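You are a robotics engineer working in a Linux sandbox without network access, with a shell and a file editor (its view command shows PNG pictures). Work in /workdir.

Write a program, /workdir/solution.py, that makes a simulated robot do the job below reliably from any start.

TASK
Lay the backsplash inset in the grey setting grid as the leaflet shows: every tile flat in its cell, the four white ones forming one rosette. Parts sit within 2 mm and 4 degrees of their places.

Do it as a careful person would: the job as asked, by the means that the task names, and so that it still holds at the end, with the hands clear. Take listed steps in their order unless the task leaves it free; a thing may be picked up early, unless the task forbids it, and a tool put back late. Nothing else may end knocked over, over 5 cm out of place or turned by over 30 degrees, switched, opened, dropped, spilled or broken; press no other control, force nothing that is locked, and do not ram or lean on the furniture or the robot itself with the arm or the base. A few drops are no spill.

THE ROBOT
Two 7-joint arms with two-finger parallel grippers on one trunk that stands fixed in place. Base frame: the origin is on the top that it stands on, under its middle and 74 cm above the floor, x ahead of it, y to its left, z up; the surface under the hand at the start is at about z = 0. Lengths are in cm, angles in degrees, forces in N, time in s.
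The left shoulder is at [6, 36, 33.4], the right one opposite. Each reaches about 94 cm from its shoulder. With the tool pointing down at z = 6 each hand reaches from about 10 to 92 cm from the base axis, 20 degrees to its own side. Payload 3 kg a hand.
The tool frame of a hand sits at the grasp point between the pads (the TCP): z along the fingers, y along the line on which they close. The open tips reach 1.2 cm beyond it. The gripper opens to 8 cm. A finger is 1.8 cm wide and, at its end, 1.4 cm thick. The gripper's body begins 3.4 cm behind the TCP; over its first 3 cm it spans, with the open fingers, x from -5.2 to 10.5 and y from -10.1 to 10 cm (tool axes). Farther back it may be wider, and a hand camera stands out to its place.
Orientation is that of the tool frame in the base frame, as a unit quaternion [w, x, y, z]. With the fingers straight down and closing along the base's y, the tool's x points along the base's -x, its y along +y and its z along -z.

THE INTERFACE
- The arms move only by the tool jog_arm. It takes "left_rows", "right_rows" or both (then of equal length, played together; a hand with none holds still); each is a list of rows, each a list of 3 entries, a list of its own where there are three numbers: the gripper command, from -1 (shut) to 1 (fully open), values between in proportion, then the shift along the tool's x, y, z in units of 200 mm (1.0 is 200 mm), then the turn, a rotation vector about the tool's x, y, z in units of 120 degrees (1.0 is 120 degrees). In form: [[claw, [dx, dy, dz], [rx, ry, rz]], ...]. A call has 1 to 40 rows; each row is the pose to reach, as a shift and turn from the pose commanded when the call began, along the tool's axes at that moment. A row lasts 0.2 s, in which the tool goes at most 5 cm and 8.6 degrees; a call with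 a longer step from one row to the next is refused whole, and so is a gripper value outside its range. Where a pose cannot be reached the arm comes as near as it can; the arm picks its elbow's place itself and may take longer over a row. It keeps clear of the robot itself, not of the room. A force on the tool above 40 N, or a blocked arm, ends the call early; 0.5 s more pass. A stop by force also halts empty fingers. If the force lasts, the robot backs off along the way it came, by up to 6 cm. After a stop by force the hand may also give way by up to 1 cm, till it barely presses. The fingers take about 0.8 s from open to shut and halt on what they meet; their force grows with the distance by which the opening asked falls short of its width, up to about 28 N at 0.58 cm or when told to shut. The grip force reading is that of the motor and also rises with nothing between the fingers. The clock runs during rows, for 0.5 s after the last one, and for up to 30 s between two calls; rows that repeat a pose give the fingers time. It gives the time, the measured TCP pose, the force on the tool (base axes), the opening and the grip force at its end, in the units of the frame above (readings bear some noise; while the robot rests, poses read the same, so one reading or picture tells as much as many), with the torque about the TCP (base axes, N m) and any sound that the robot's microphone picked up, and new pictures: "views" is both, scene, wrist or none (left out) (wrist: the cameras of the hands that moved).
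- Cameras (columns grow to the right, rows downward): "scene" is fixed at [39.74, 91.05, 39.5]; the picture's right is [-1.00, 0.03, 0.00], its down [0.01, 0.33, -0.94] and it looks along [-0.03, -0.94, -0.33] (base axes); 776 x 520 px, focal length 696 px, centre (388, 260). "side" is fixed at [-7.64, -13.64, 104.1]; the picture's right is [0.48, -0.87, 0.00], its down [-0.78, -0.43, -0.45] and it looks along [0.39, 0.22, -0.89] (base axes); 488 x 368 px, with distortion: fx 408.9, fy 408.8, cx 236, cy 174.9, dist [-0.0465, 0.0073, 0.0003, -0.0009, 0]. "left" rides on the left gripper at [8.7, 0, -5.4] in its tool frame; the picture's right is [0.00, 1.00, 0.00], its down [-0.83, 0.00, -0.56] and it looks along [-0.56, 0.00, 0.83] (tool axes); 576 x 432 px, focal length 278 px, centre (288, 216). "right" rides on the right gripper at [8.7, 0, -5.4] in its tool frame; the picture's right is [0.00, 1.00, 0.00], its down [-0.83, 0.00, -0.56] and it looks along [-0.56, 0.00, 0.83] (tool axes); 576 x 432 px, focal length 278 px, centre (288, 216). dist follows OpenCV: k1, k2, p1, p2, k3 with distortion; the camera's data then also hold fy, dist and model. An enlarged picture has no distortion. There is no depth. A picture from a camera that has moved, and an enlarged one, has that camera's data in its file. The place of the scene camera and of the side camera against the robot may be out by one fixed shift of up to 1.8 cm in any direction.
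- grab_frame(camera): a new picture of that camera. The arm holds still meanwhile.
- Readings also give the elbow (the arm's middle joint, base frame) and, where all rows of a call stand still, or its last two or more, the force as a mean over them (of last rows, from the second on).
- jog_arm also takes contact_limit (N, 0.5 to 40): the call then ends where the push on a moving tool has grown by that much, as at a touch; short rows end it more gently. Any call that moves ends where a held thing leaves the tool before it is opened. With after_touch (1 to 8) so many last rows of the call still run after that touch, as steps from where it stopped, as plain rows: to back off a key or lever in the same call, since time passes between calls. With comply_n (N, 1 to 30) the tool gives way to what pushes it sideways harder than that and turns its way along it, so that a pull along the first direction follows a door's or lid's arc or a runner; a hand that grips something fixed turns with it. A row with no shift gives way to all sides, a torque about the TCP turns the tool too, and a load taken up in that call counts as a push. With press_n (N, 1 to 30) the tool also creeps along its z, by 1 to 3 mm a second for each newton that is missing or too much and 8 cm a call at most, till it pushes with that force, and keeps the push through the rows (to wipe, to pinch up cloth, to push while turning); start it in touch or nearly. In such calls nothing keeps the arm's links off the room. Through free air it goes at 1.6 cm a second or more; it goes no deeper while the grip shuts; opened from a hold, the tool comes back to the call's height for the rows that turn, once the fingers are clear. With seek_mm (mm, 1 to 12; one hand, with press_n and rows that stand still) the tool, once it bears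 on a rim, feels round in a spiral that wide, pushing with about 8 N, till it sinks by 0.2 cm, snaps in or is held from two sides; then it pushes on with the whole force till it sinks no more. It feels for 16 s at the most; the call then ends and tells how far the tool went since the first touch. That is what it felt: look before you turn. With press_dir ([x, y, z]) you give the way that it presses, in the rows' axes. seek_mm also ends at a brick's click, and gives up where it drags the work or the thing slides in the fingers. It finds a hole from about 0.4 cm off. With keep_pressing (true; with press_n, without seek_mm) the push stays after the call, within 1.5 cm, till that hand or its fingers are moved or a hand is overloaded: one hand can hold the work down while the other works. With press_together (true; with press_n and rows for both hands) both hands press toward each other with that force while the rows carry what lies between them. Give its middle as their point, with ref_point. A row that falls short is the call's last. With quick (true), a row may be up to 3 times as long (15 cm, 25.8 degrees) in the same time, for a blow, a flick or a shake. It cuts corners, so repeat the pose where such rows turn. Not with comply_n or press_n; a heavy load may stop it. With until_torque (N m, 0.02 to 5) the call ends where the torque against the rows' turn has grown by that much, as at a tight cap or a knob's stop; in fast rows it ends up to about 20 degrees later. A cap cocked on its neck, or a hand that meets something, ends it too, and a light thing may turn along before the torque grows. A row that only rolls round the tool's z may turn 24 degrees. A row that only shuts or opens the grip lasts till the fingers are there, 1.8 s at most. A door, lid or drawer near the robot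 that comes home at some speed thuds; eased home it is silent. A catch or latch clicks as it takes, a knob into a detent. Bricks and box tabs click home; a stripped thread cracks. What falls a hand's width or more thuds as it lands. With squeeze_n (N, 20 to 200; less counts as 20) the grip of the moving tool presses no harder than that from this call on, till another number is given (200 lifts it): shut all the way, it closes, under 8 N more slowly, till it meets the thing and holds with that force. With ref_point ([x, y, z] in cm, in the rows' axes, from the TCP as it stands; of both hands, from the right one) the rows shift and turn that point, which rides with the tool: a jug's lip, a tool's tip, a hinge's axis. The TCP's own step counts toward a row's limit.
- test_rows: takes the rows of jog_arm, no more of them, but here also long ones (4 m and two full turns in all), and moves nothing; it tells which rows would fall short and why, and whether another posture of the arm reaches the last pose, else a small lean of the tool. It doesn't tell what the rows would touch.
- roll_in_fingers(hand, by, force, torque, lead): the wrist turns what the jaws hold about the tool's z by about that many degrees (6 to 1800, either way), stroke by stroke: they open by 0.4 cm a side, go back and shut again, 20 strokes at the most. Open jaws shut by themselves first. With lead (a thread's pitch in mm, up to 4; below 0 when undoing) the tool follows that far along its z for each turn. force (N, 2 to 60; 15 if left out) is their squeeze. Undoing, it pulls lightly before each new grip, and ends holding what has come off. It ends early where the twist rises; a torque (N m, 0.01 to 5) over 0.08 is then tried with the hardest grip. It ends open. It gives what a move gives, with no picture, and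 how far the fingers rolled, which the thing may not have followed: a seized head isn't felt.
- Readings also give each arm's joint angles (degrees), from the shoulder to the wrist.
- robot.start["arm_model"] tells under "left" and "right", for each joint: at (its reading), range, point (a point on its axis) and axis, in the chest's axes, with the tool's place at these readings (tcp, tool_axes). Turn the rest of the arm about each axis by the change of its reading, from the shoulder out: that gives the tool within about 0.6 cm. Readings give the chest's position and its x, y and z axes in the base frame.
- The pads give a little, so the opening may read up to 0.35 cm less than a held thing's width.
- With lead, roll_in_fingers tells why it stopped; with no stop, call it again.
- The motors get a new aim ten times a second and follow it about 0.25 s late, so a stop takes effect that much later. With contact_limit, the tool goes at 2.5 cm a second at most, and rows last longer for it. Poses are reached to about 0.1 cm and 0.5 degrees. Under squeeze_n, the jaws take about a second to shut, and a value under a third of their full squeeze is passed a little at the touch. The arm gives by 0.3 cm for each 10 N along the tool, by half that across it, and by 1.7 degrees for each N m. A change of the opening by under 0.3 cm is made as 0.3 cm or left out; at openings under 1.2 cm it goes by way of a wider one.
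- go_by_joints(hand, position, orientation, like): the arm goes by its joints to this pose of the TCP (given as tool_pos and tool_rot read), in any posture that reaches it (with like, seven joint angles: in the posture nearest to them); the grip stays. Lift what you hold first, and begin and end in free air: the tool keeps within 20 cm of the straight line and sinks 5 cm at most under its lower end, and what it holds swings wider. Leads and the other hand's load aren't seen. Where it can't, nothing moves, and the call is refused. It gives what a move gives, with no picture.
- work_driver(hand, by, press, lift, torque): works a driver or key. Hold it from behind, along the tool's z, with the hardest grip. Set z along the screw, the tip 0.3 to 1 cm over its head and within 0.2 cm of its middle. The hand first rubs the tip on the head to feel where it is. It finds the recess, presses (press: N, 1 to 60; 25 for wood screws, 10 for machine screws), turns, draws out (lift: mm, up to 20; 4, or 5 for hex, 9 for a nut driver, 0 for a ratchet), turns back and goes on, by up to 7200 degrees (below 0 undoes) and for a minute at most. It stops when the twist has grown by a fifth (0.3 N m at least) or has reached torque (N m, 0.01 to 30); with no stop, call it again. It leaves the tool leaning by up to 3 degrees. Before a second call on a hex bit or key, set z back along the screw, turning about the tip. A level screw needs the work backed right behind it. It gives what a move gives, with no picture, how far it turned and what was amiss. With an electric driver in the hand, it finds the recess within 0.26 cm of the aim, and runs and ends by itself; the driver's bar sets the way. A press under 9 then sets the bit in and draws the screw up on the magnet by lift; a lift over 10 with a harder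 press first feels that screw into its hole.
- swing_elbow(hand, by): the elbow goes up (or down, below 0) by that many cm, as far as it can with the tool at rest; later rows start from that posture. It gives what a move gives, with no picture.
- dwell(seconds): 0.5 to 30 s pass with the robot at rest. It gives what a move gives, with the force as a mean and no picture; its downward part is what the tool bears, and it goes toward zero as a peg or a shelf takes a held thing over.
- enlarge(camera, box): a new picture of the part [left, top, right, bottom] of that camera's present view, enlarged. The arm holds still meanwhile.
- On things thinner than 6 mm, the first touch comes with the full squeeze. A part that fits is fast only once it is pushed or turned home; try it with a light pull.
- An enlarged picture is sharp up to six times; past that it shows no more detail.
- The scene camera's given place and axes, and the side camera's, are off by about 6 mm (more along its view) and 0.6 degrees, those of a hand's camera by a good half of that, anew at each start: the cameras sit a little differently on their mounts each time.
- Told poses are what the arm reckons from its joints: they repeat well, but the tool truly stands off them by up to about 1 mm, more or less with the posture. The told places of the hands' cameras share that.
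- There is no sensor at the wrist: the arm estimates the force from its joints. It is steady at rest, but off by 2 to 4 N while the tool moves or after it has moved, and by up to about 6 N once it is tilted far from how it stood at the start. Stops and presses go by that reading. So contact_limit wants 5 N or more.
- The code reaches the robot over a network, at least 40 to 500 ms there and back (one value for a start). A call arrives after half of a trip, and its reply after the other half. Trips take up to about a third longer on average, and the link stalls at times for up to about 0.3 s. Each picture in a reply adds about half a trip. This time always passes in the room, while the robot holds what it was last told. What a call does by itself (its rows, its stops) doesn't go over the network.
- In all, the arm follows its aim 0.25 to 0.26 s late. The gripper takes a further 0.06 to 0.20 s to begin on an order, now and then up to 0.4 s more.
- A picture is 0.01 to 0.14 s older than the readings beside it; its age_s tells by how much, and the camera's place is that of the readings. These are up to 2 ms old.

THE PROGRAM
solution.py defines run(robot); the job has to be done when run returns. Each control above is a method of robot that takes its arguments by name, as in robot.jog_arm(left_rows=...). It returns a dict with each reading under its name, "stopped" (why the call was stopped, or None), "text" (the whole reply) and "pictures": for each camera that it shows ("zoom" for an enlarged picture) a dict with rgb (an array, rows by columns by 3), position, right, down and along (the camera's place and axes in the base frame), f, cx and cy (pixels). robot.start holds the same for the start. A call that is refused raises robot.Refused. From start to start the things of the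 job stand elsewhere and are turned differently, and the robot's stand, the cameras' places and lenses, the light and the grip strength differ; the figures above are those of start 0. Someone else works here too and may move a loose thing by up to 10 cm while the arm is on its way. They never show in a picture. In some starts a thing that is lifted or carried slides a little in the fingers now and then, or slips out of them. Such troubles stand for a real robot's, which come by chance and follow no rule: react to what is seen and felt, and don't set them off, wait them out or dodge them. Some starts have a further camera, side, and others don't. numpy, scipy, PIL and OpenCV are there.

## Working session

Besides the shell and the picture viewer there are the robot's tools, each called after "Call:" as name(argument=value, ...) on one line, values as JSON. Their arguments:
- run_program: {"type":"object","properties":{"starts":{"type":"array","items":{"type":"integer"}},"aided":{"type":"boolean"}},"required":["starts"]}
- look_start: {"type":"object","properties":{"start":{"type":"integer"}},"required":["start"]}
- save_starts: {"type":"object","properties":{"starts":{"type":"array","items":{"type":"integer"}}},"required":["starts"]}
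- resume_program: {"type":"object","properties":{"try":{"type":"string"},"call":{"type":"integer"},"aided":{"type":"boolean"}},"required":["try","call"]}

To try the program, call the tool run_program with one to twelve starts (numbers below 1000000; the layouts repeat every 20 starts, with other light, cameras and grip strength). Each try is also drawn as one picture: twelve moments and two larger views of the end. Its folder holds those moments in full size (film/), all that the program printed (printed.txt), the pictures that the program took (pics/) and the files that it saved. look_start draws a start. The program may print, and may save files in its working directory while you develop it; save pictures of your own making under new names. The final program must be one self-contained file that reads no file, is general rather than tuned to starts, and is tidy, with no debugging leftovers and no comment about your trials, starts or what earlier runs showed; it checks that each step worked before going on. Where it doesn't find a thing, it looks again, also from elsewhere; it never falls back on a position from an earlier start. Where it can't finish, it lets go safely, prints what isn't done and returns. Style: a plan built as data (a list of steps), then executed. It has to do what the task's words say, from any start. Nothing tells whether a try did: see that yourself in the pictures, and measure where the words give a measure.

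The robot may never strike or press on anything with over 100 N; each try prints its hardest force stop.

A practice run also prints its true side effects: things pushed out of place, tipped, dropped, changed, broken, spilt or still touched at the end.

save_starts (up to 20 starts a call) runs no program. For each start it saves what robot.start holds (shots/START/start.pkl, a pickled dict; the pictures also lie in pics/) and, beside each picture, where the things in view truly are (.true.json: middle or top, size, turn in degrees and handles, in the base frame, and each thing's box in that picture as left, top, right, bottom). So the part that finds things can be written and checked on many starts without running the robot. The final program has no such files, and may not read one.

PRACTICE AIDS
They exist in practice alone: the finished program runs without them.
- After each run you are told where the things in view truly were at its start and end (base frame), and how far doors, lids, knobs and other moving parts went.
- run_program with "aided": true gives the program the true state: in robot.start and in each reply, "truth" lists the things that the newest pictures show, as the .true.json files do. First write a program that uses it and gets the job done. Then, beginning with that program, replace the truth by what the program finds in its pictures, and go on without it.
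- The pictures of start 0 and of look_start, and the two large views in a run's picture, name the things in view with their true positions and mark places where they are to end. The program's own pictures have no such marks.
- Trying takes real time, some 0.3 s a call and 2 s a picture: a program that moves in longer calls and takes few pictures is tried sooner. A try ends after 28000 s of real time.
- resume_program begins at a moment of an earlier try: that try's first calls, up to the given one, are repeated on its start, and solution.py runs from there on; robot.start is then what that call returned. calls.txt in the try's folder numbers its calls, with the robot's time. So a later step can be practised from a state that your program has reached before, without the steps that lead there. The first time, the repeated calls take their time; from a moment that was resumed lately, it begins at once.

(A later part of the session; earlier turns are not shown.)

```bash
cd /workdir && cat src/g_plan.py
```

```text
# ---------------------------------------------------------------- ways to move a part

@dataclass(eq=False)
class Grasp:
    """A hand on a part; hold is the tool's pose in the part's frame."""
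    hand: str
    part: Part
    hold: np.ndarray
    width: float
    opening: float
    cost: float
    seen_well: bool = False

    @property
    def tool(self):
        return self.part.frame @ self.hold

    def fits(self, opening):
        """Whether the fingers read as they should when they hold the part."""
        return abs(opening + 0.12 - self.width) < 0.15

    def above(self, height):
        return self.part.frame @ pose((0, 0, height)) @ self.hold

    @property
    def load(self):
        """Points of the held part in the tool frame."""
        return apply(inverse(self.hold), block_points(self.part.size, 1.2))


@dataclass
class Push:
    hand: str
    rake: Grasp
    start: np.ndarray
    finish: np.ndarray
    result: np.ndarray


def holds(part, purpose):
    """Ways to hold a part to lay it, to rake with it, to turn it over or to shift it: hold, width and cost."""
    length, width, top = part.size
    for yaw in {"trim": (0, 180)}.get(part.kind, (90, 270) if purpose == "turn" else (0, 90, 180, 270)):
        along, across = (length, width) if yaw % 180 == 0 else (width, length)
        if purpose == "lay":
            ways = [(0, 0, 0.6 if part.kind == "trim" else 0.5)]
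        elif purpose == "rake":
            ways = [(-4.8, 0, 0.3), (-4.8, -15, 0.2), (4.8, 0, 0.3), (4.8, 15, 0.2), (4.8, 30, 0.2)]
        elif purpose == "turn" and part.rolled == 180:
            ways = [(-0.3, 48, 0.18)]
        elif purpose == "turn":
            ways = [(0, tilt, top - depth) for tilt in (0, -12) for depth in (1.6, 1.1)]
        else:
            offsets = np.linspace(-1, 1, 2 * int(np.ceil(along / 3)) + 1) * (along / 2 - 0.5)
            ways = [(offset, *rest) for offset in offsets for rest in ((0, 0.4), (-18, 0.22), (18, 0.22))]
            ways += [(0, 0, height) for height in {0.62, 0.72, max(top - 0.9, 0.62)} if part.astray]
        for offset, tilt, height in ways:
            tips = direction(yaw) * offset + (0, 0, height + 0.92 * abs(np.sin(np.radians(tilt))))
            hold = pose(tips, tool_axes(yaw, tilt)) @ pose((0, 0, -TIP))
            yield hold, across, 5 * abs(offset) / along + abs(tilt) / 10 + 10 * max(height / top - 0.5, 0)


def grasps(table, part, purpose, ignore=()):
    """The grasps that there is room for."""
    for hold, width, cost in holds(part, purpose):
        tool = part.frame @ hold
        hands = [hand for hand in SIDE if within_reach(hand, tool)]
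        for spare in (1.3, 0.6) if hands else ():
            gap = table.hand_gap(tool, width + spare, (part, *ignore))
            if gap > 0.14:
                tight = 3 * max(0.7 - gap, 0) + 3 * (spare < 1)
                yield from (Grasp(hand, part, hold, width, width + spare, cost + tight + strain(hand, tool))
                            for hand in hands)
                break


def releases(table, grasp, cell):
    """Where the held part can be let go over its cell, as low as the fingers allow: cost and pose."""
    def fits(drop):
        return table.hand_gap(shifted(frame @ grasp.hold, (0, 0, drop)), grasp.width + LET_GO, [grasp.part]) > 0.1

    kind, found = grasp.part.kind, []
    for spin, lean in itertools.product(range(0, 360, PERIOD[kind]), range(-12, 13, 3) if kind == "trim" else [0]):
        frame = cell @ pose(rotation=turn("z", spin) @ turn("x", lean))
        low, high = 0.05, 1.3
        if within_reach(grasp.hand, frame @ grasp.hold) and fits(high):
            while high - low > 0.03:
                low, high = (low, (low + high) / 2) if fits((low + high) / 2) else ((low + high) / 2, high)
            cost = 8 * high + 0.7 * abs(lean) + strain(grasp.hand, frame @ grasp.hold)
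            found.append((cost, shifted(frame, (0, 0, high))))
    return sorted(found, key=lambda release: release[0])


def can_lay(table, part, cell, ignore=()):
    return any(releases(table, grasp, cell) for grasp in grasps(table, part, "lay", ignore))


def turnovers(table, part, ignore=()):
    """Ways to give a toppled tile a quarter turn: a grasp, and how the tile leans on the table when it is let go."""
    most = 84 if part.kind == "rosette" else 78
    for grasp in grasps(table, part, "turn", ignore):
        for roll in (48,) if part.rolled == 90 else (most, -most):
            lean = pose(rotation=turn("x", roll))
            corners = apply(lean, block_points(part.size))
            lean = shifted(lean, (0, -corners[:, 1].mean(), -corners[:, 2].min()))
            if apply(lean @ grasp.hold, BODY_POINTS)[:, 2].min() > 0.2:
                yield grasp, lean


def free_spots(table, grasp, lean=np.eye(4)):
    """Poses on the bare table in which the held part can be set down, the nearest to where it lay first."""
    part, near = grasp.part, grasp.part.frame
    spots = [flat_pose(x, y, 0, yaw) for x in range(15, 47, 2) for y in range(-30, 35, 3) for yaw in range(0, 360, 45)]
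    spots.sort(key=lambda spot: apart(spot, near) + 0.03 * abs(wrap(yaw_of(spot) - yaw_of(near))))
    for spot in [flat_pose(*near[:2, 3], 0, yaw_of(near))] + spots:
        points, tool = apply(spot @ lean, block_points(part.size, 1.2)), spot @ lean @ grasp.hold
        if within_reach(grasp.hand, tool) and table.borders(points) > 0.5 and table.gap(points, [part]) > 1.2 \
                and table.hand_gap(tool, grasp.width + LET_GO, [part]) > 0.3:
            yield spot @ lean


def blades(rake):
    """Tool poses with which the shut fingers, or a held trim, push along x from the origin; with a cost."""
    if rake is None:
        for yaw, tilt in itertools.product(range(0, 360, 90), (0, -15, 15)):
            tool = pose(rotation=tool_axes(yaw, tilt))
            points = apply(tool, finger_points(0))
            low = points[points[:, 2] < points[:, 2].min() + 0.9]
            shift = (-low[:, 0].max(), -low[:, 1].mean(), 0.3 - low[:, 2].min())
            yield shifted(tool, shift), 2 * (yaw % 180 > 0) + abs(tilt) / 15
        return
    length, width, _ = SIZE["trim"]
    end_on = pose(rotation=turn("z", 180 * (rake.hold[0, 3] > 0))) @ rake.hold
    for side, pitch, roll, overlap in itertools.product((1, -1), (4, 8), (0, -12, 12), (3.2, 2.2, 1.3)):
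        frame = pose(rotation=turn("z", 90 * side) @ turn("y", pitch) @ turn("x", roll))
        tip = apply(frame, (length / 2, 0, 0))
        shift = (-width / 2, side * overlap, 0.25 + width / 2 * abs(np.sin(np.radians(roll)))) - tip
        yield shifted(frame, shift) @ end_on, 0.1 * pitch + 0.15 * abs(roll) - 1.5 * overlap + rake.cost


def slides(table, part):
    """Straight slides that bring a part to where it can be taken: cost, the blade's facing, and the end."""
    points = part.points(1.2)
    others = [other for other in table.loose() if other is not part]
    room = min(table.gap(points, [part] + others), table.borders(points), 0.6) - 0.1
    for angle, skew in itertools.product(range(0, 360, 10), (0, -20, 20)):
        twist = wrap(angle + skew - yaw_of(part.frame), 90)
        crowding, good = 0, 0
        for length in np.arange(1.0, 18.0) if part.kind != "trim" or abs(twist) < 6 else ():
            moved = points + length * direction(angle)
            if min(table.gap(moved, [part] + others), table.borders(moved)) < room:
                break
            crowding += any(part_gap(moved, other) < 0.2 for other in others if apart(other.frame, part.frame) < 27)
            end = flat_pose(*(part.frame[:3, 3] + length * direction(angle)), yaw_of(part.frame) + twist)
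            good = good + 1 if any(grasps(table, replace(part, frame=end), "lay", [part])) else 0
            if good == 3:
                yield 0.3 * length + 3 * crowding + abs(twist) / 25 + abs(skew) / 8, angle + skew, end
                break


def pushes(table, part, rakes):
    """Strokes that slide a part to where it can be taken, the best first; a rake of None is the shut fingers."""
    def room(tool):
        if not rake:
            return table.hand_gap(tool, 0, [part])
        ignore = [part, rake.part]
        return min(table.hand_gap(tool, rake.width, ignore), table.gap(apply(tool, rake.load), ignore))

    ways = list(slides(table, part))
    options = [(cost + extra, rake, blade, facing, end)
               for rake in rakes for blade, extra in blades(rake) for cost, facing, end in ways]
    options.sort(key=lambda option: option[0])
    corners = part.points() - part.frame[:3, 3]
    for margin, (_, rake, blade, facing, end) in itertools.product((0.55, 0.15), options):
        start = flat_pose(*part.frame[:3, 3], facing) @ pose(((corners @ direction(facing)).min() - 0.6, 0, 0)) @ blade
        behind = (block_points(part.size) @ end[:3, :3].T @ direction(facing)).min()
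        finish = flat_pose(*end[:3, 3], facing) @ pose((behind, 0, 0)) @ blade
        for hand in [rake.hand] if rake else SIDE:
            if within_reach(hand, start) and within_reach(hand, finish) and all(
                    room(tool) > margin for tool in [start] + between(hand, start, finish, 1.5)):
                yield Push(hand, rake, start, finish, end)


def routes(table, hand, start, goal, opening, grasp):
    """Ways through free air from start to goal, each a list of poses, the lowest and shortest first."""
    def hover(tool, height):
        lowest = apply(tool, np.concatenate([BODY_POINTS, finger_points(0), load]))[:, 2].min()
        return shifted(tool, (0, 0, max(height - lowest, 0)))

    def clear(tool):
        return within_reach(hand, tool, 2.5) and table.hand_gap(tool, opening, ignore) > 0 and (
            not grasp or table.gap(apply(tool, load), ignore) > 0.1)

    load, ignore = (grasp.load, [grasp.part]) if grasp else (np.zeros((0, 3)), [])
    for height in (CARRY_Z, 10, 20):
        first, last = hover(start, height), hover(goal, height)
        hubs = [hover(pose((*HUB, min(first[2, 3], last[2, 3])), tool[:3, :3]), height) for tool in (first, last)]
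        easy = hover(pose(hubs[0][:3, 3], tool_axes()), height)
        for via in ([], hubs[:1], hubs[1:], hubs, [easy]):
            way = [first, *via, last]
            if all(clear(tool) for a, b in zip(way, way[1:]) for tool in between(hand, a, b, 2.5)):
                yield way + [goal]


def eye_pose(eye, yaw, tilt):
    """The tool's pose that puts the camera at this point."""
    return pose(eye, tool_axes(yaw, tilt)) @ pose(-CAMERA_AT)


def viewpoints(hand, now, point, distance, slant):
    """Poses that show a point from this distance, at about this slant from above; the handiest first."""
    options = []
    for actual, yaw in itertools.product((0, 18, 35, 50), range(0, 360, 30)):
        eye = point + distance * (turn("z", yaw) @ turn("y", -actual))[:, 2]
        tool = eye_pose(eye, yaw, max(19 - actual, 0))
        if within_reach(hand, tool):
            twist = abs(wrist_twist(hand, tool) - wrist_twist(hand, now))
            options.append((abs(actual - slant) / 5 + twist / 60 + strain(hand, tool), tool))
    return [tool for _, tool in sorted(options, key=lambda option: option[0])]
```

```bash
cd /workdir && cat src/h_job.py
```

```text
# ---------------------------------------------------------------- the job

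# Camera places (for the right hand; the left one's are mirrored), with the hand's yaw and tilt.
OVERVIEWS = (((32, 3, 34), 0, 28), ((24, 3, 36), 0, 0))
SIDE_VIEWS = (((36, 26, 36), 0, 12), ((30, 22, 32), 0, 34), ((24, 12, 28), -50, 34))
# The hand's yaw, and how far behind and above the grid's middle the camera is.
GRID_VIEWS = ((0, 10, 13), (90, 10, 13), (180, 7, 19))
# Distance and slant of the looks round a point.
CLOSE_VIEWS = ((28, 0), (23, 35), (23, 35), (19, 18))
WHOLE_TABLE = (np.array((30, 1)), np.array((29, 43)))
PATCHES = ((38, 22), (22, 22), (22, -20), (38, -20))
ROUNDS = 16


class Job:
    """The work at the table.  The actions that the plan calls return whether their step is done."""

    def __init__(self, robot):
        self.robot = robot
        self.arms = {hand: Arm(robot, hand) for hand in SIDE}
        self.arm = None
        self.table = Table()
        self.held = None
        self.seen = []
        self.tried = []

    def carry_out(self, step):
        """Work at a step till it is done, putting things right after each trouble."""
        upset = False
        for _ in range(ROUNDS):
            try:
                if upset:
                    self.recover()
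                upset = False
                if step.action(self, *step.arguments):
                    return True
            except (Trouble, self.robot.Refused) as trouble:
                print(f"While trying to {step.name}: {trouble}.")
                upset = True
        return False

    def recover(self):
        """Get the hand free, and see how things lie where it was."""
        if self.arm:
            point = self.arm.tool[:3, 3]
            self.free_hand()
            if self.table.parts:
                self.look_round(point)

    def free_hand(self):
        arm = self.arm
        arm.play([arm.aim] * 3)
        if self.held and arm.read("opening") < 0.5:
            self.table.parts.remove(self.held.part)
            self.held = None
        if self.held:
            self.set_aside()
        else:
            if arm.grip == 0 and arm.read("opening") > 0.5:
                arm.set_grip(min(arm.read("opening") + LET_GO, 8))
            arm.move(shifted(arm.aim, (0, 0, 4)), step=2)

    # Getting about.

    def raise_hands(self):
        for hand, arm in self.arms.items():
            up = shifted(arm.aim, (-2, 0, 6))
            arm.move(up, raised(up, max(up[2, 3], 38)), parking(hand))
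        return True

    def park(self):
        """Take the working hand away, empty."""
        if self.held:
            self.free_hand()
        if self.arm:
            self.travel(standby(self.arm.hand), 8.0)
            self.arm.move(parking(self.arm.hand))
            self.arm = None
        return True

    def hands(self):
        """Both hands, the working one first."""
        return sorted(SIDE, key=lambda hand: self.arms[hand] is not self.arm)

    def use(self, hand):
        """Make this hand the working one, with the other out of its way."""
        if self.arm is not self.arms[hand]:
            self.park()
            self.arm = self.arms[hand]
            self.arm.move(standby(hand))

    def way_to(self, goal, opening, then=()):
        """A way to the goal that is clear, and that the arm can follow on through the further poses."""
        ways = routes(self.table, self.arm.hand, self.arm.aim, goal, opening, self.held)
        return next((way for way in itertools.islice(ways, 3) if self.arm.reaches(way + list(then))), None)

    def travel(self, goal, opening=None):
        way = self.way_to(goal, self.held.width if self.held else opening)
        if not way:
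            raise Trouble(f"the {self.arm.hand} arm has no free way to {goal[:3, 3].round()}")
        if not self.held:
            self.arm.grip = opening
        self.arm.move(*way, step=3 if self.held else 4)

    def travel_to_any(self, goals, opening):
        """Go to the first of these poses that the empty hand can get to.  Returns whether there was one."""
        for goal in goals:
            way = self.way_to(goal, opening)
            if way:
                self.arm.grip = opening
                self.arm.move(*way)
                return True
        return False

    # Looking.

    def look_from(self, places):
        side = -SIDE[self.arm.hand]
        views = []
        for (x, y, z), yaw, tilt in places:
            self.arm.grip = 8.0
            self.arm.move(eye_pose((x, y * side, z), yaw * side, tilt))
            views.append(self.arm.look())
        return views

    def close_views(self, point):
        """More and more views of a point from different sides, with the other hand if this one gets too few."""
        views = []
        for hand in self.hands():
            self.use(hand)
            for distance, slant in CLOSE_VIEWS:
                tools = [tool for tool in viewpoints(hand, self.arm.aim, np.r_[point[:2], 1], distance, slant)
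                         if all(np.linalg.norm(apply(tool, CAMERA_AT) - view.eye) > 0.55 * distance for view in views)]
                if self.travel_to_any(tools[:14], 8.0):
                    views.append(self.arm.look())
                    if len(views) > 1:
                        yield views
            if len(views) > 2:
                return

    def get_bearings(self, hand):
        """Find the grid and the leaflet, and set this hand's camera right by the grid's ribs."""
        self.use(hand)
        arm, table = self.arm, self.table
        views = self.look_from(OVERVIEWS + SIDE_VIEWS)
        for view in views:
            grid = spot_grid(view)
            if grid is not None:
                grid, arm.mount, share = calibrate([view], grid, np.zeros(6))
                if share > 0.5:
                    break
        else:
            raise Trouble("the setting grid is not to be seen")
        for view in views:
            view.remount(arm.mount)
        leaflet = spot_leaflet(views[:3])
        if leaflet is None and table.leaflet is None:
            raise Trouble("the leaflet is not to be seen")
        table.grid, table.leaflet = grid, table.leaflet if leaflet is None else leaflet
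        close = []
        for yaw, behind, above in GRID_VIEWS:
            yaw *= -SIDE[hand]
            self.travel(eye_pose(grid[:3, 3] - behind * direction(yaw) + (0, 0, above), yaw, 0), 8.0)
            close.append(arm.look())
        arm.grid, arm.mount, share = calibrate(views + close, grid, arm.mount)
        table.grid = arm.grid
        self.seen += views[:1] + views[2:]
        return share > 0.6

    def take_stock(self):
        """Find all loose parts, in the pictures at hand or else in new ones; then look closer for any still missing."""
        if not self.seen:
            for hand in self.hands():
                self.use(hand)
                self.travel(pose((32, 0, 30), tool_axes()), 8.0)
                self.seen += self.look_from(OVERVIEWS[:1] + SIDE_VIEWS)
        views, self.seen = self.seen, []
        self.table.parts = [part for part in self.table.parts if part.laid or part.astray]
        self.table.update(views, *WHOLE_TABLE)
        for point in (self.table.grid[:2, 3], *PATCHES):
            if self.table.complete or self.search(np.array(point)):
                break
        return True

    def search(self, point):
        """Find the parts near this point anew.  Returns whether all parts are known."""
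        for views in self.close_views(point):
            self.table.update(views, point[:2], 21, strays=True)
            if self.table.complete and (len(views) > 2 or not self.table.strays):
                break
        return self.table.complete

    def look_round(self, point):
        if not self.search(point):
            self.take_stock()

    # Handling.

    def aim_at(self, grasp):
        """Check from just above that the part still lies there, and get its pose exactly."""
        part, seen = grasp.part, grasp.part.frame
        frame, share = fit_part(part.kind, seen, [self.arm.look()], FLAT)
        if apart(frame, seen) > 0.7 or angle_between(frame, seen) > 8 or share < (0.15 if part.astray else 0.35):
            raise Trouble(f"the {part.kind} part is not where it was seen")
        part.frame = frame
        if apart(frame, seen) > 0.25 and self.table.hand_gap(grasp.tool, grasp.opening, [part]) < 0.02:
            raise Trouble(f"there is no room to take the {part.kind} part")

    def pick(self, grasp, measure=False):
        """Take a part and lift it.  One that does not lie on the table is taken as deep as the fingers can go."""
        arm, part = self.arm, grasp.part
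        self.tried.append(grasp.tool)
        self.travel(grasp.above(5), grasp.opening)
        if not part.rolled:
            self.aim_at(grasp)
        arm.move(grasp.above(2.2), step=2)
        if part.frame[2, 3] > 0.3:
            if arm.settle(grasp.above(-0.25), 0.3):
                arm.play([shifted(arm.aim, (0, 0, 0.15))])
            grasp.hold = inverse(part.frame) @ arm.aim
        elif arm.settle(grasp.tool, 0.3):
            raise Trouble(f"the fingers met something on the way to the {part.kind} part")
        arm.set_grip(0)
        if not grasp.fits(arm.read("opening")):
            raise Trouble(f"the fingers closed to {arm.read('opening')} cm on the {part.kind} part")
        self.held = grasp
        if measure:
            measure_hold(grasp, arm.look())
        arm.move(shifted(arm.aim, (0, 0, 2)), step=1)

    def carry(self, frame):
        """Bring the held part to just over this pose."""
        self.travel(raised(frame, max(CARRY_Z, frame[2, 3] + 1.5)) @ self.held.hold)

    def put(self, frame):
        """Let the held part down to this pose, or till it touches, and let go."""
        arm, grasp = self.arm, self.held
        goal = frame @ grasp.hold
        if not arm.feel(shifted(goal, (0, 0, 1.1)), step=0.5) and not arm.settle(shifted(goal, (0, 0, 0.55))):
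            arm.settle(goal)
        grasp.part.frame, self.held = frame, None
        arm.set_grip(min(max(grasp.width, arm.read("opening")) + LET_GO, 8))
        arm.move(shifted(arm.aim, (0, 0, 2)), step=1)

    def set_down(self, spot):
        self.carry(spot)
        part = self.held.part
        self.put(shifted(spot, (0, 0, 0.1)))
        part.frame = spot

    def set_aside(self):
        """Set down whatever is held, on a free place near where it came from."""
        if self.held:
            for spot in itertools.islice(free_spots(self.table, self.held), 20):
                if self.way_to(spot @ self.held.hold, self.held.width):
                    return self.set_down(spot)
            raise Trouble("there is no free place to set the part down")

    def can_move(self, grasp, frame):
        """Whether the arm can go and take this grasp, and carry the part on to the frame."""
        goal = frame @ grasp.hold
        carry = next(routes(self.table, grasp.hand, grasp.tool, goal, grasp.width, grasp), None)
        if not carry:
            return False
        self.use(grasp.hand)
        return bool(self.way_to(grasp.above(5), grasp.opening, [grasp.tool] + carry))

    def tries(self, frame):
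        """How often this pose has been tried."""
        return sum(apart(frame, tried) < 1 and angle_between(frame, tried) < 10 for tried in self.tried)

    def reluctance(self, grasp):
        """A cost for changing hands, and for grasps that have been tried before."""
        return 3 * (self.arms[grasp.hand] is not self.arm) + 6 * self.tries(grasp.tool)

    # Getting parts to where they can be taken.

    def shift(self, part):
        """Move a part to a place from which it can be laid, or turned over if it has toppled."""
        def handy(moved):
            if part.rolled:
                return any(turnovers(self.table, moved, [part]))
            return can_lay(self.table, moved, self.empty_cells(part.kind)[0], [part])

        options = sorted((grasp for grasp in grasps(self.table, part, "shift") if self.tries(grasp.tool) < 3),
                         key=lambda grasp: grasp.cost + self.reluctance(grasp))
        return any(self.move_part(grasp, (spot for spot in free_spots(self.table, grasp) if apart(spot, part.frame) > 1
                                          and handy(replace(part, frame=spot)))) for grasp in options[:10])

    def turn_over(self, part):
        """Give a toppled tile a quarter turn on its way to lying face up, and see how it came to lie."""
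        options = sorted(turnovers(self.table, part), key=lambda option: option[0].cost + self.reluctance(option[0]))
        if not any(self.move_part(grasp, free_spots(self.table, grasp, lean))
                   for grasp, lean in options if self.tries(grasp.tool) < 2):
            return False
        self.look_round(part.frame[:3, 3])
        return True

    def move_part(self, grasp, spots):
        """Take a part to the first of these places that the arm can bring it to.  Returns whether there was one."""
        for spot in itertools.islice(spots, 3):
            if self.can_move(grasp, spot):
                self.pick(grasp)
                self.set_down(spot)
                return True
        return False

    def slide(self, part):
        """Push a part that the fingers cannot get round into the open, with them or with a trim."""
        rakes = {}
        for trim in self.table.loose("trim") if part.kind != "trim" else ():
            for rake in grasps(self.table, trim, "rake"):
                rake.cost += self.reluctance(rake)
                key = (rake.hand, round(rake.hold[2, 0], 2), rake.hold[0, 3] * rake.hold[1, 1] > 0)
                rakes[key] = min(rake, rakes.get(key, rake), key=lambda grasp: grasp.cost)
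        for push in itertools.islice(pushes(self.table, part, [None, *rakes.values()]), 25):
            above = shifted(push.start, (0, 0, 3))
            if self.tries(push.start) > 1:
                continue
            self.use(push.hand)
            if push.rake:
                carry = next(routes(self.table, push.hand, push.rake.tool, above, push.rake.width, push.rake), None)
                if not carry or not self.way_to(push.rake.above(5), push.rake.opening,
                                                [push.rake.tool, *carry, push.start, push.finish]):
                    continue
                self.pick(push.rake)
            elif not self.way_to(above, 0, [push.start, push.finish]):
                continue
            self.stroke(push)
            part.frame = push.result
            self.set_aside()
            self.look_round(part.frame[:3, 3])
            return True
        return False

    def stroke(self, push):
        arm = self.arm
        self.travel(shifted(push.start, (0, 0, 3)), 0)
        self.tried.append(push.start)
        if not arm.feel(push.start):
            arm.feel(push.finish, limit=12, step=0.5)
        back = push.start[:3, 3] - push.finish[:3, 3]
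        arm.move(shifted(arm.aim, 0.4 * back / np.linalg.norm(back) + (0, 0, 0.4)), shifted(arm.aim, (0, 0, 4)), step=1)

    # Laying.

    def cell(self, kind, quarter, hand=None):
        """A cell's pose, as this hand or the working one has to aim at it."""
        x, y, yaw = CELL[kind]
        grid = self.arms[hand].grid if hand else (self.arm or self.table).grid
        return grid @ flat_pose(0, 0, 0, 90 * quarter) @ flat_pose(x, y, FLOOR_Z, yaw)

    def empty_cells(self, kind):
        cells = [self.cell(kind, quarter) for quarter in range(4)]
        return [cell for cell in cells if not self.table.filled(cell)]

    def lay(self, kind, quarter):
        """Do the next thing that brings this cell nearer to being filled."""
        cell = self.cell(kind, quarter)
        if self.table.filled(cell):
            return True
        strays, parts = self.table.strays, self.table.loose(kind)
        if strays:
            if not any(map(self.rescue, strays)):
                self.look_round(strays[0].frame[:3, 3])
        elif not (self.carry_in(parts, quarter) or any(map(self.shift, parts)) or any(map(self.slide, parts))):
            self.take_stock()
        return self.table.filled(cell)

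    def carry_in(self, parts, quarter):
        """Lay the handiest of these parts in its cell.  Returns whether any could be taken."""
        options, known = [], {}
        for part in parts:
            for grasp in grasps(self.table, part, "lay"):
                key = (grasp.hand, grasp.hold.tobytes())
                if key not in known:
                    known[key] = releases(self.table, grasp, self.cell(part.kind, quarter, grasp.hand))[:3]
                options += [(grasp.cost + cost + self.reluctance(grasp), grasp, frame)
                            for cost, frame in known[key] if self.tries(grasp.tool) < 3]
        for _, grasp, frame in sorted(options, key=lambda option: option[0])[:16]:
            if self.can_move(grasp, frame):
                self.pick(grasp, measure=True)
                self.carry(frame)
                check_hold(grasp, self.arm.look())
                self.put(frame)
                self.confirm(grasp.part, flat_pose(*frame[:2, 3], FLOOR_Z, yaw_of(frame)))
                return True
        return False

    def touch(self, kind, frame):
        """Let the shut fingers down on a part in the grid.  Returns how much higher it is than a seated one."""
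        arm, seated = self.arm, FLOOR_Z + SIZE[kind][2] + TIP
        over = apply(frame, (0, 0, SIZE[kind][2])) + (0, 0, TIP + 1.3)
        tools = [pose(over, tool_axes(yaw_of(frame) + spin)) for spin in range(0, 360, 180 if kind == "trim" else 90)]
        if not self.travel_to_any(sorted(tools, key=lambda tool: angle_between(tool, arm.aim)), 0):
            raise Trouble(f"the {arm.hand} arm cannot get to the {kind} part")
        arm.feel(raised(arm.aim, seated - 0.45), 6, 0.15)
        return arm.tool[2, 3] - seated

    def confirm(self, part, cell):
        """Make sure by touch that the part lies flat on the floor of its cell."""
        part.frame, part.laid = cell, False
        if abs(self.touch(part.kind, cell)) > SEATED:
            raise Trouble(f"the {part.kind} part does not lie flat in its cell")
        part.laid = True

    def rescue(self, part):
        """Ease a stray part into the empty cell that it lies at, or else take it back to the table."""
        def distance(cell):
            corners = block_points(part.size)[::2]
            return np.linalg.norm((apply(cell, corners) - apply(part.frame, corners))[:, :2], axis=1).max()

        if part.rolled:
            return self.turn_over(part) or self.shift(part)
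        cell = min((cell @ flat_pose(0, 0, 0, spin) for cell in self.empty_cells(part.kind)
                    for spin in range(0, 360, PERIOD[part.kind])), key=distance)
        if (distance(cell) > 1 or self.tries(cell) > 1) and self.shift(part):
            return True
        if distance(cell) > 3.5 or self.tries(cell) > 5:
            return False
        self.tried.append(cell)
        if self.touch(part.kind, part.frame) > SEATED:
            top = apply(part.frame, (0, 0, SIZE[part.kind][2]))
            level = flat_pose(*top[:2], FLOOR_Z, yaw_of(part.frame))
            self.arm.drag(cell @ inverse(level) @ self.arm.aim)
        self.confirm(part, cell)
        return True

    def inspect(self):
        """Look the inset over, feel the parts that look amiss, and fill any cell that turns out empty."""
        for kind, quarter in itertools.product(SIZE, range(4)):
            if not self.lay(kind, quarter):
                return False
        views = next(self.close_views(self.table.grid[:3, 3]), [])
        for part in self.table.parts:
            frame, share = fit_part(part.kind, part.frame, views, FLAT, lowest=0.6)
            if share < 0.3 or apart(frame, part.frame) > 0.3:
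                self.confirm(part, part.frame)
        return True


def parking(hand):
    return pose((40, 52 * SIDE[hand], 48), tool_axes())


def standby(hand):
    return pose((32, 12 * SIDE[hand], 34), tool_axes())


def fit_held(kind, frame, view, sunk=False):
    """Fit a part between the pads: it can be off along them, and if it has sunk also down and round their axis."""
    along, across = np.abs(view.tool[:3, :2].T @ frame[:3, :3])
    if sunk:
        return fit_part(kind, frame, [view], np.r_[0.12 * along + (0, 0, 0.3), 3 * across] + 0.01, (0.5, 0.25, 0.12, 0.08))
    return fit_part(kind, frame, [view], np.r_[0.3 * along, 0, 0, 0] + 0.01, (0.25, 0.12, 0.08))


def measure_hold(grasp, view):
    """Note how a part sits in the fingers that have just squared and centred it on the table."""
    square = view.tool @ inverse(grasp.hold)
    along = direction(tool_yaw(view.tool))
    square = flat_pose(*square[:2, 3], 0, yaw_of(square))
    square = shifted(square, along * ((grasp.part.frame - square)[:3, 3] @ along))
    frame, share = fit_held(grasp.part.kind, square, view)
    grasp.hold, grasp.seen_well = inverse(frame if share > 0.3 else square) @ view.tool, share > 0.6


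def check_hold(grasp, view):
    """See whether the part has slid in the fingers since it was taken, and if so how it sits now."""
    kind, expected = grasp.part.kind, view.tool @ inverse(grasp.hold)
    if not grasp.fits(view.opening):
        raise Trouble(f"the {kind} part has turned in the fingers")
    frame, share = fit_held(kind, expected, view)
    if grasp.seen_well and (share < 0.3 or apart(frame, expected) > 0.08):
        frame, share = fit_held(kind, expected, view, sunk=True)
        if share < 0.5:
            raise Trouble(f"the {kind} part has slid in the fingers")
        grasp.hold = inverse(frame) @ view.tool


# ---------------------------------------------------------------- the plan

@dataclass
class Step:
    name: str
    action: object
    arguments: tuple = ()


def build_plan():
    """The steps of the job; the parts go in by kinds, in the order of the leaflet."""
    return [Step("raise the hands", Job.raise_hands),
            *(Step(f"find the grid with the {hand} hand", Job.get_bearings, (hand,)) for hand in SIDE),
            Step("find the parts", Job.take_stock),
            *(Step(f"lay {kind} {quarter + 1}", Job.lay, (kind, quarter)) for kind in SIZE for quarter in range(4)),
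            Step("look the inset over", Job.inspect),
            Step("clear the hands", Job.park)]


def run(robot):
    job, plan = Job(robot), build_plan()
    for done, step in enumerate(plan):
        if not job.carry_out(step):
            job.carry_out(plan[-1])
            print("Not done:", ", ".join(step.name for step in plan[done:-1] or plan[-1:]))
            return
    print("The inset is laid.")
```

```bash
cd /workdir && cat hooks.py drop.py exp4.py lg.sh mkstate.py dev.py t_stray.py
```

```text
# ---- development hooks
import pickle, inspect, time
np.set_printoptions(precision=3, suppress=True, linewidth=200)
_N = [0]; _JOB = [None]; _LOG = open('log.txt', 'w')
def log(*a): print(*a, file=_LOG, flush=True)
_init = Job.__init__
def _jinit(self, robot): _init(self, robot); _JOB[0] = self
Job.__init__ = _jinit
def _save(arm, v, label):
    j = _JOB[0]; _N[0] += 1
    pic = dict(rgb=v.rgb.astype(np.uint8), f=v.f, cx=v.centre[0], cy=v.centre[1], position=v.told[:3, 3], right=v.told[:3, 0], down=v.told[:3, 1],
               along=v.told[:3, 2], opening=v.opening, tcp=v.tool[:3, 3], mount=arm.mount, grid=arm.grid, hand=arm.hand, step=_STEP[0], point=_PT[0], t=arm.reading['t'], arms={h: (a.mount, a.grid) for h, a in j.arms.items()},
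               truth=arm.reading.get('truth'), held=j.held and (j.held.part.kind, j.held.hold, j.held.part.frame),
               parts=[(p.kind, p.frame, p.laid, p.rolled) for p in j.table.parts], leaflet=j.table.leaflet)
    pickle.dump(pic, open(f'v{_N[0]:03d}_{label}.pkl', 'wb')); log(f'  pic {_N[0]} {label}')
_look = Arm.look
def _alook(self):
    v = _look(self); st = inspect.stack()
    _save(self, v, next(s.function for s in st[1:] if s.function not in ('close_views', 'w', '<listcomp>', '<genexpr>'))); return v
Arm.look = _alook
_play = Arm.play
def _aplay(self, poses, **o):
    r = _play(self, poses, **o)
    if r or o.get('contact_limit') or o.get('press_n') or 'sound' in self.reading['text'] or 'thud' in self.reading['text']:
        log(f"  play t={self.reading['t']} {inspect.stack()[2].function} goal {poses[-1][:3,3]} at {self.tool[:3,3]} F {self.read('ft_force')} op {self.read('opening')} q {np.round(self.read('joint angles')).astype(int).tolist()} stop: {r}")
    for l in self.reading['text'].split('\n'):
        if l and not l.startswith(('stops so far','t:','left_','right_','chest','pic','stopped')) and 'camera' not in l and 'joints allow' not in l: log('    text', l[:200])
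    return r
Arm.play = _aplay
_reaches = Arm.reaches
def _areaches(self, goals):
    r = _reaches(self, goals)
    if not r:
        poses = self.path(goals); keep = np.unique(np.round(np.linspace(len(poses) - 1, 0, 40)).astype(int))
        try: t = self.robot.test_rows(**self.rows([poses[i] for i in keep]))['text']
        except self.robot.Refused as e: t = str(e)
        log('  unreachable', self.hand, [(g[:3, 3].round().tolist(), round(wrist_twist(self.hand, g)), round(arm_span(self.hand, g))) for g in goals], len(keep), t[:300].replace('\n', ' | '))
    return r
Arm.reaches = _areaches
_fit = fit_part
def fit_part(kind, frame, views, *a, **k):
    f, s = _fit(kind, frame, views, *a, **k); d = inverse(frame) @ f
    who = inspect.stack()[1].function
    if who == 'fit_held': who = inspect.stack()[2].function
    if who != 'face_up': log(f'  fit {who} {kind} at {f[:3,3]} d {d[:3,3]} rot {Rotation.from_matrix(d[:3,:3]).as_rotvec(degrees=True)} share {s:.2f}')
    return f, s
_STEP = [None]; _PT = [None]
def _trace(name):
    f = getattr(Job, name)
    def w(self, *a, **k):
        if name == 'lay': _STEP[0] = a
        t = max(arm.reading['t'] for arm in self.arms.values())
        def show(x):
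            if isinstance(x, Grasp): return f'{x.hand} {x.part.kind} {x.part.frame[:3,3]} yaw {tool_yaw(x.tool):.0f} hold {x.hold[:3,3]} tilt {180-tilt_of(x.hold):.0f} w {x.width} op {x.opening:.1f}'
            if isinstance(x, Part): return f'{x.kind} {x.frame[:3,3]}'
            if isinstance(x, Push): return f'{x.hand} rake {bool(x.rake)} {x.start[:3,3]} -> {x.finish[:3,3]} result {x.result[:2,3]}'
            if isinstance(x, np.ndarray) and x.shape == (4, 4): return f'{x[:3,3]} yaw {yaw_of(x):.1f} tilt {tilt_of(x):.1f}'
            return str(x)
        log(f'{t:.0f}s {name}', *map(show, a))
        if name == 'search': _PT[0] = a[0]
        try:
            r = f(self, *a, **k)
            if name == 'touch': log(f'  rise {r:.2f}')
            return r
        except Trouble as e: log(f'  TROUBLE in {name}: {e}'); raise
        finally:
            if name in ('take_stock', 'search'): log('  parts', [(p.kind[:3], p.frame[:3, 3].round(1).tolist()) for p in self.table.loose()]); log('  astray', [(p.kind[:3], p.frame[:3, 3].round(1).tolist(), round(yaw_of(p.frame)), round(tilt_of(p.frame)), p.rolled) for p in self.table.parts if p.astray], 'missing', {k: self.table.missing(k) for k in SIZE if self.table.missing(k)})
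    setattr(Job, name, w)
for _n in ('lay', 'pick', 'put', 'shift', 'slide', 'stroke', 'recover', 'take_stock', 'look_round', 'get_bearings', 'rescue', 'inspect', 'set_aside', 'search', 'touch', 'turn_over', 'roll'):
    if hasattr(Job, _n): _trace(_n)

# ---- practice only: let each part go once on its way, to exercise the recovery
_RNG = np.random.default_rng(int(time.time())); _DROPPED = set()
_travel = Job.travel
def _dtravel(self, goal, opening=None):
    st = [s.function for s in inspect.stack()[1:4]]
    if not (self.held and 'carry_in' in st and _STEP[0] not in _DROPPED): return _travel(self, goal, opening)
    _DROPPED.add(_STEP[0]); arm = self.arm
    way = self.way_to(goal, self.held.width)
    if not way: return _travel(self, goal, opening)
    poses = arm.path(way, 3)
    near = [i for i, p in enumerate(poses) if np.abs(apply(inverse(self.table.grid), p[:3, 3])[:2]).max() < 15]
    at = int(_RNG.choice(near))
    poses = (poses + [poses[-1]] * 3)[:at + 3]
    if len(poses) > 30: arm.play(poses[:-20]); at -= len(poses) - 20; poses = poses[-20:]
    rows = arm.rows(poses); R = rows[arm.hand + '_rows']
    for r in R[at:]: r[0] = min((self.held.width + 1.2) / 4 - 1, 1)
    arm.reading = arm.robot.jog_arm(**rows); arm.aim = poses[-1]
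    log('  DROPPED at', poses[at][:3, 3]); arm.play([shifted(arm.aim, (0, 0, 1.5))] * 5)
    raise Trouble('dropped on purpose')
Job.travel = _dtravel

def run(robot):
    job = Job(robot); T = job.table
    for step in build_plan()[:4]: job.carry_out(step)
    def truth(p):
        return [(t['name'][:3], t['centre'], t['yaw'], t['tilt']) for t in job.arm.reading.get('truth', []) if np.linalg.norm(np.array(t['centre'][:2]) - p[:2]) < 4]
    def nearest(kind, xy): return min(T.loose(kind), key=lambda p: np.linalg.norm(p.frame[:2, 3] - xy))
    _STEP[0] = ('trim', 0)
    trim = nearest('trim', (40, -20)); job.use('left'); arm = job.arm; f = trim.frame
    side = f[:3, 1] * (1 if f[0, 1] < 0 else -1)
    for k, (top, way, dist, force) in enumerate(((1.6, 1, 2.2, 4), (1.4, -1, 2.2, 4))):
        tools = [pose(f[:3, 3] + (0, 0, top + TIP + 1.3), tool_axes(yaw_of(f) + s)) for s in (0, 180)]
        job.travel_to_any(tools, 0); arm.feel(shifted(arm.aim, (0, 0, -1.8)), 6, 0.15); print('touch', arm.tool[2, 3] - TIP)
        arm.drag(shifted(arm.aim, way * dist * side), force)
        job.search(f[:3, 3]); print('trim', f[:3, 3], '->', truth(f[:3, 3]))
        f = flat_pose(*(f[:2, 3] + way * 1.4 * side[:2]), 0, yaw_of(f)); arm = job.arm
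        tt = [t for t in truth(f[:3, 3]) if t[0] == 'gre']
        if tt: f = flat_pose(*tt[0][1][:2], 0, yaw_of(f))
    for kind, xy in (('yellow', (29, -12)), ('red', (38, 30)), ('rosette', (29, 22))):
        _STEP[0] = (kind, 0)
        try:
            part = nearest(kind, xy); part.rolled = 180
            if not any(turnovers(T, part)): print('shift', job.shift(part))
            print('to edge', job.turn_over(part), truth(part.frame[:3, 3]), [(p.kind, p.frame[:3, 3], yaw_of(p.frame), p.rolled) for p in T.strays])
            if T.strays:
                part = T.strays[0]; part.frame = part.frame @ flat_pose(0, 0, 0, 180)
                print('to face down', job.turn_over(part), truth(part.frame[:3, 3]), [(p.kind, p.frame[:3, 3], yaw_of(p.frame), p.rolled) for p in T.strays])
            for _ in range(5):
                if not T.strays: break
                part = T.strays[0]
                print('rescue', job.rescue(part), truth(part.frame[:3, 3]), [(p.kind, p.frame[:3, 3], yaw_of(p.frame), p.rolled) for p in T.strays])
        except Trouble as e:
            print('trouble', e); job.recover()
#!/bin/bash
# compact log
grep -v -e '^  pic' -e 'joints allow' -e unreachable -e '  parts' -e 'play.*stop: None' runs/$1/log.txt | sed -E 's/ +/ /g; s/\[ /[/g; s/([0-9]\.[0-9][0-9])[0-9]/\1/g; s/ rot \[-?0\. -?0\./ rot [/; s/; the commanded.*//' | cut -c1-${2:-170}
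# mkstate.py run picno -> tmp/state.py ; prints the call number
import sys,glob,pickle,numpy as np
run,n=sys.argv[1],int(sys.argv[2])
fs=sorted(glob.glob(f'runs/{run}/v*.pkl')); P=[pickle.load(open(f,'rb')) for f in fs]
p=P[n-1]; arms=p.get('arms') or {q['hand']:(q['mount'],q['grid']) for q in P[:n] if q['grid'] is not None}
if len(arms)<2: arms={q['hand']:(q['mount'],q['grid']) for q in P if q['grid'] is not None}
A=lambda x:f'np.array({np.round(x,6).tolist()})'
s='''
def _restore(robot):
    robot.start = robot.dwell(seconds=0.5); job = Job(robot)
'''
for h,(m,g) in arms.items(): s+=f"    job.arms['{h}'].mount, job.arms['{h}'].grid = {A(m)}, {A(g)}\n"
s+=f"    job.arm = job.arms['{p['hand']}']; job.table.grid = job.arm.grid; job.table.leaflet = {A(p['leaflet'])}\n"
for k,f,l,*r in p['parts']: s+=f"    job.table.parts.append(Part('{k}', {A(f)}, {l}, {(r+[0])[0]}))\n"
s+="    return job\n"
open('tmp/state.py','w').write(s)
print(fs[n-1],p['step'],p.get('t'))
if 't' in p: print([l for l in open(f'runs/{run}/calls.txt') if abs(float(l.split()[1])-p['t'])<0.35])
import glob,pickle,json,time,sys,os
exec(''.join(open(f).read() for f in sorted(glob.glob('/workdir/src/*.py'))))
np.set_printoptions(precision=3,suppress=True,linewidth=170)
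def ld(f): return pickle.load(open(f,'rb'))
def truth(i): return json.load(open(f'/workdir/shots/{i}/pics/000_scene.true.json'))['things']
KIND={'ros':'rosette','blu':'blue','yel':'yellow','red':'red','gre':'trim'}
def montage(L,cols,name='/workdir/tmp/m.png'):
    L=[np.clip(x,0,255).astype(np.uint8) for x in L]
    while len(L)%cols: L.append(L[0]*0)
    cv2.imwrite(name,np.vstack([np.hstack(L[i:i+cols]) for i in range(0,len(L),cols)])[:,:,::-1])
def V(f,m=None,op=None):
    p=ld(f)
    if 'tcp' not in p:
        R=np.stack([p['right'],p['down'],p['along']],1)@CAMERA_AXES.T; p['tcp']=np.array(p['position'])-R@CAMERA_AT
    return View(p,p['tcp'],p.get('opening',8) if op is None else op,p['mount'] if m is None else m)
def draw(v,kind,frame,k=2,marks=True,crop=None):
    img=cv2.resize(v.rgb,None,fx=k,fy=k,interpolation=cv2.INTER_CUBIC).clip(0,255).astype(np.uint8)
    for a,b in outline(kind,apply(inverse(frame),v.eye)):
        p=(v.project(apply(frame,[a,b]))*k-0.5)*16
        cv2.line(img,tuple(p[0].astype(int)),tuple(p[1].astype(int)),(0,255,0),1,cv2.LINE_AA,4)
    if marks:
        mk=edge_marks(v,kind,frame,0.12)
        for p in mk.pixels[mk.found]: cv2.circle(img,tuple(((p*k-0.5)*16).astype(int)),20,(255,0,255),-1,cv2.LINE_AA,4)
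    if crop:
        c=(v.project(apply(frame,(0,0,0.7)))*k).astype(int); img=cv2.copyMakeBorder(img,*[crop]*4,cv2.BORDER_CONSTANT)
        c=np.clip(c,0,np.array(v.rgb.shape[1::-1])*k).astype(int); img=img[c[1]:c[1]+2*crop,c[0]:c[0]+2*crop]
    return img
from dev import *
def table_of(p):
    T=Table(); T.grid,T.leaflet=p['grid'],p['leaflet']; T.parts=[Part(*q) for q in p['parts']]; return T
def episodes(run):
    fs=sorted(glob.glob(f'runs/{run}/v*_search.pkl')); out=[]
    for f in fs:
        n=int(os.path.basename(f)[1:].split('_')[0])
        if out and out[-1][-1][0]==n-1: out[-1].append((n,f))
        else: out.append([(n,f)])
    return out
def compare(T,p,only=True):
    out=[]
    for t in p['truth'] or []:
        k=KIND.get(t['name'][:3]); c=np.array(t['centre'])
        if not k: continue
        mids=[(np.linalg.norm(apply(q.frame,(0,0,q.size[2]/2))-c),q) for q in T.parts if q.kind==k]
        d,q=min(mids,key=lambda m:m[0],default=(99,None))
        odd=abs(c[2]-SIZE[k][2]/2)>0.15 or t['tilt']>2
        if d>0.25 or (odd and not q.laid) or (not q.laid and q.astray):
            out.append(f"   true {k} {c} yaw {t['yaw']} tilt {t['tilt']} -> "+(f"d {apply(q.frame,(0,0,q.size[2]/2))-c} yaw {wrap(yaw_of(q.frame)-t['yaw'],90):.0f} tilt {tilt_of(q.frame):.0f} laid {q.laid}" if d<3 else 'NOT FOUND'))
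    return out
if __name__=='__main__':
  for run in sys.argv[1:]:
    run,*only=run.split(':')
    for ep in episodes(run):
        if only and str(ep[0][0]) not in only: continue
        p=ld(ep[0][1]); T=table_of(p); vs=[V(f) for _,f in ep]; t0=time.time()
        v=vs[0]; ray=v.frame[:3,2]; point=p.get('point',v.eye[:2])
        T.update(vs,np.array(point[:2]),21,True)
        print(run,[n for n,_ in ep],'%.1fs'%(time.time()-t0),'missing',{k:T.missing(k) for k in SIZE if T.missing(k)},'astray',[(q.kind,q.frame[:3,3].round(1).tolist(),round(yaw_of(q.frame)),q.rolled) for q in T.parts if q.astray])
        print(*compare(T,p),sep='\n')
```

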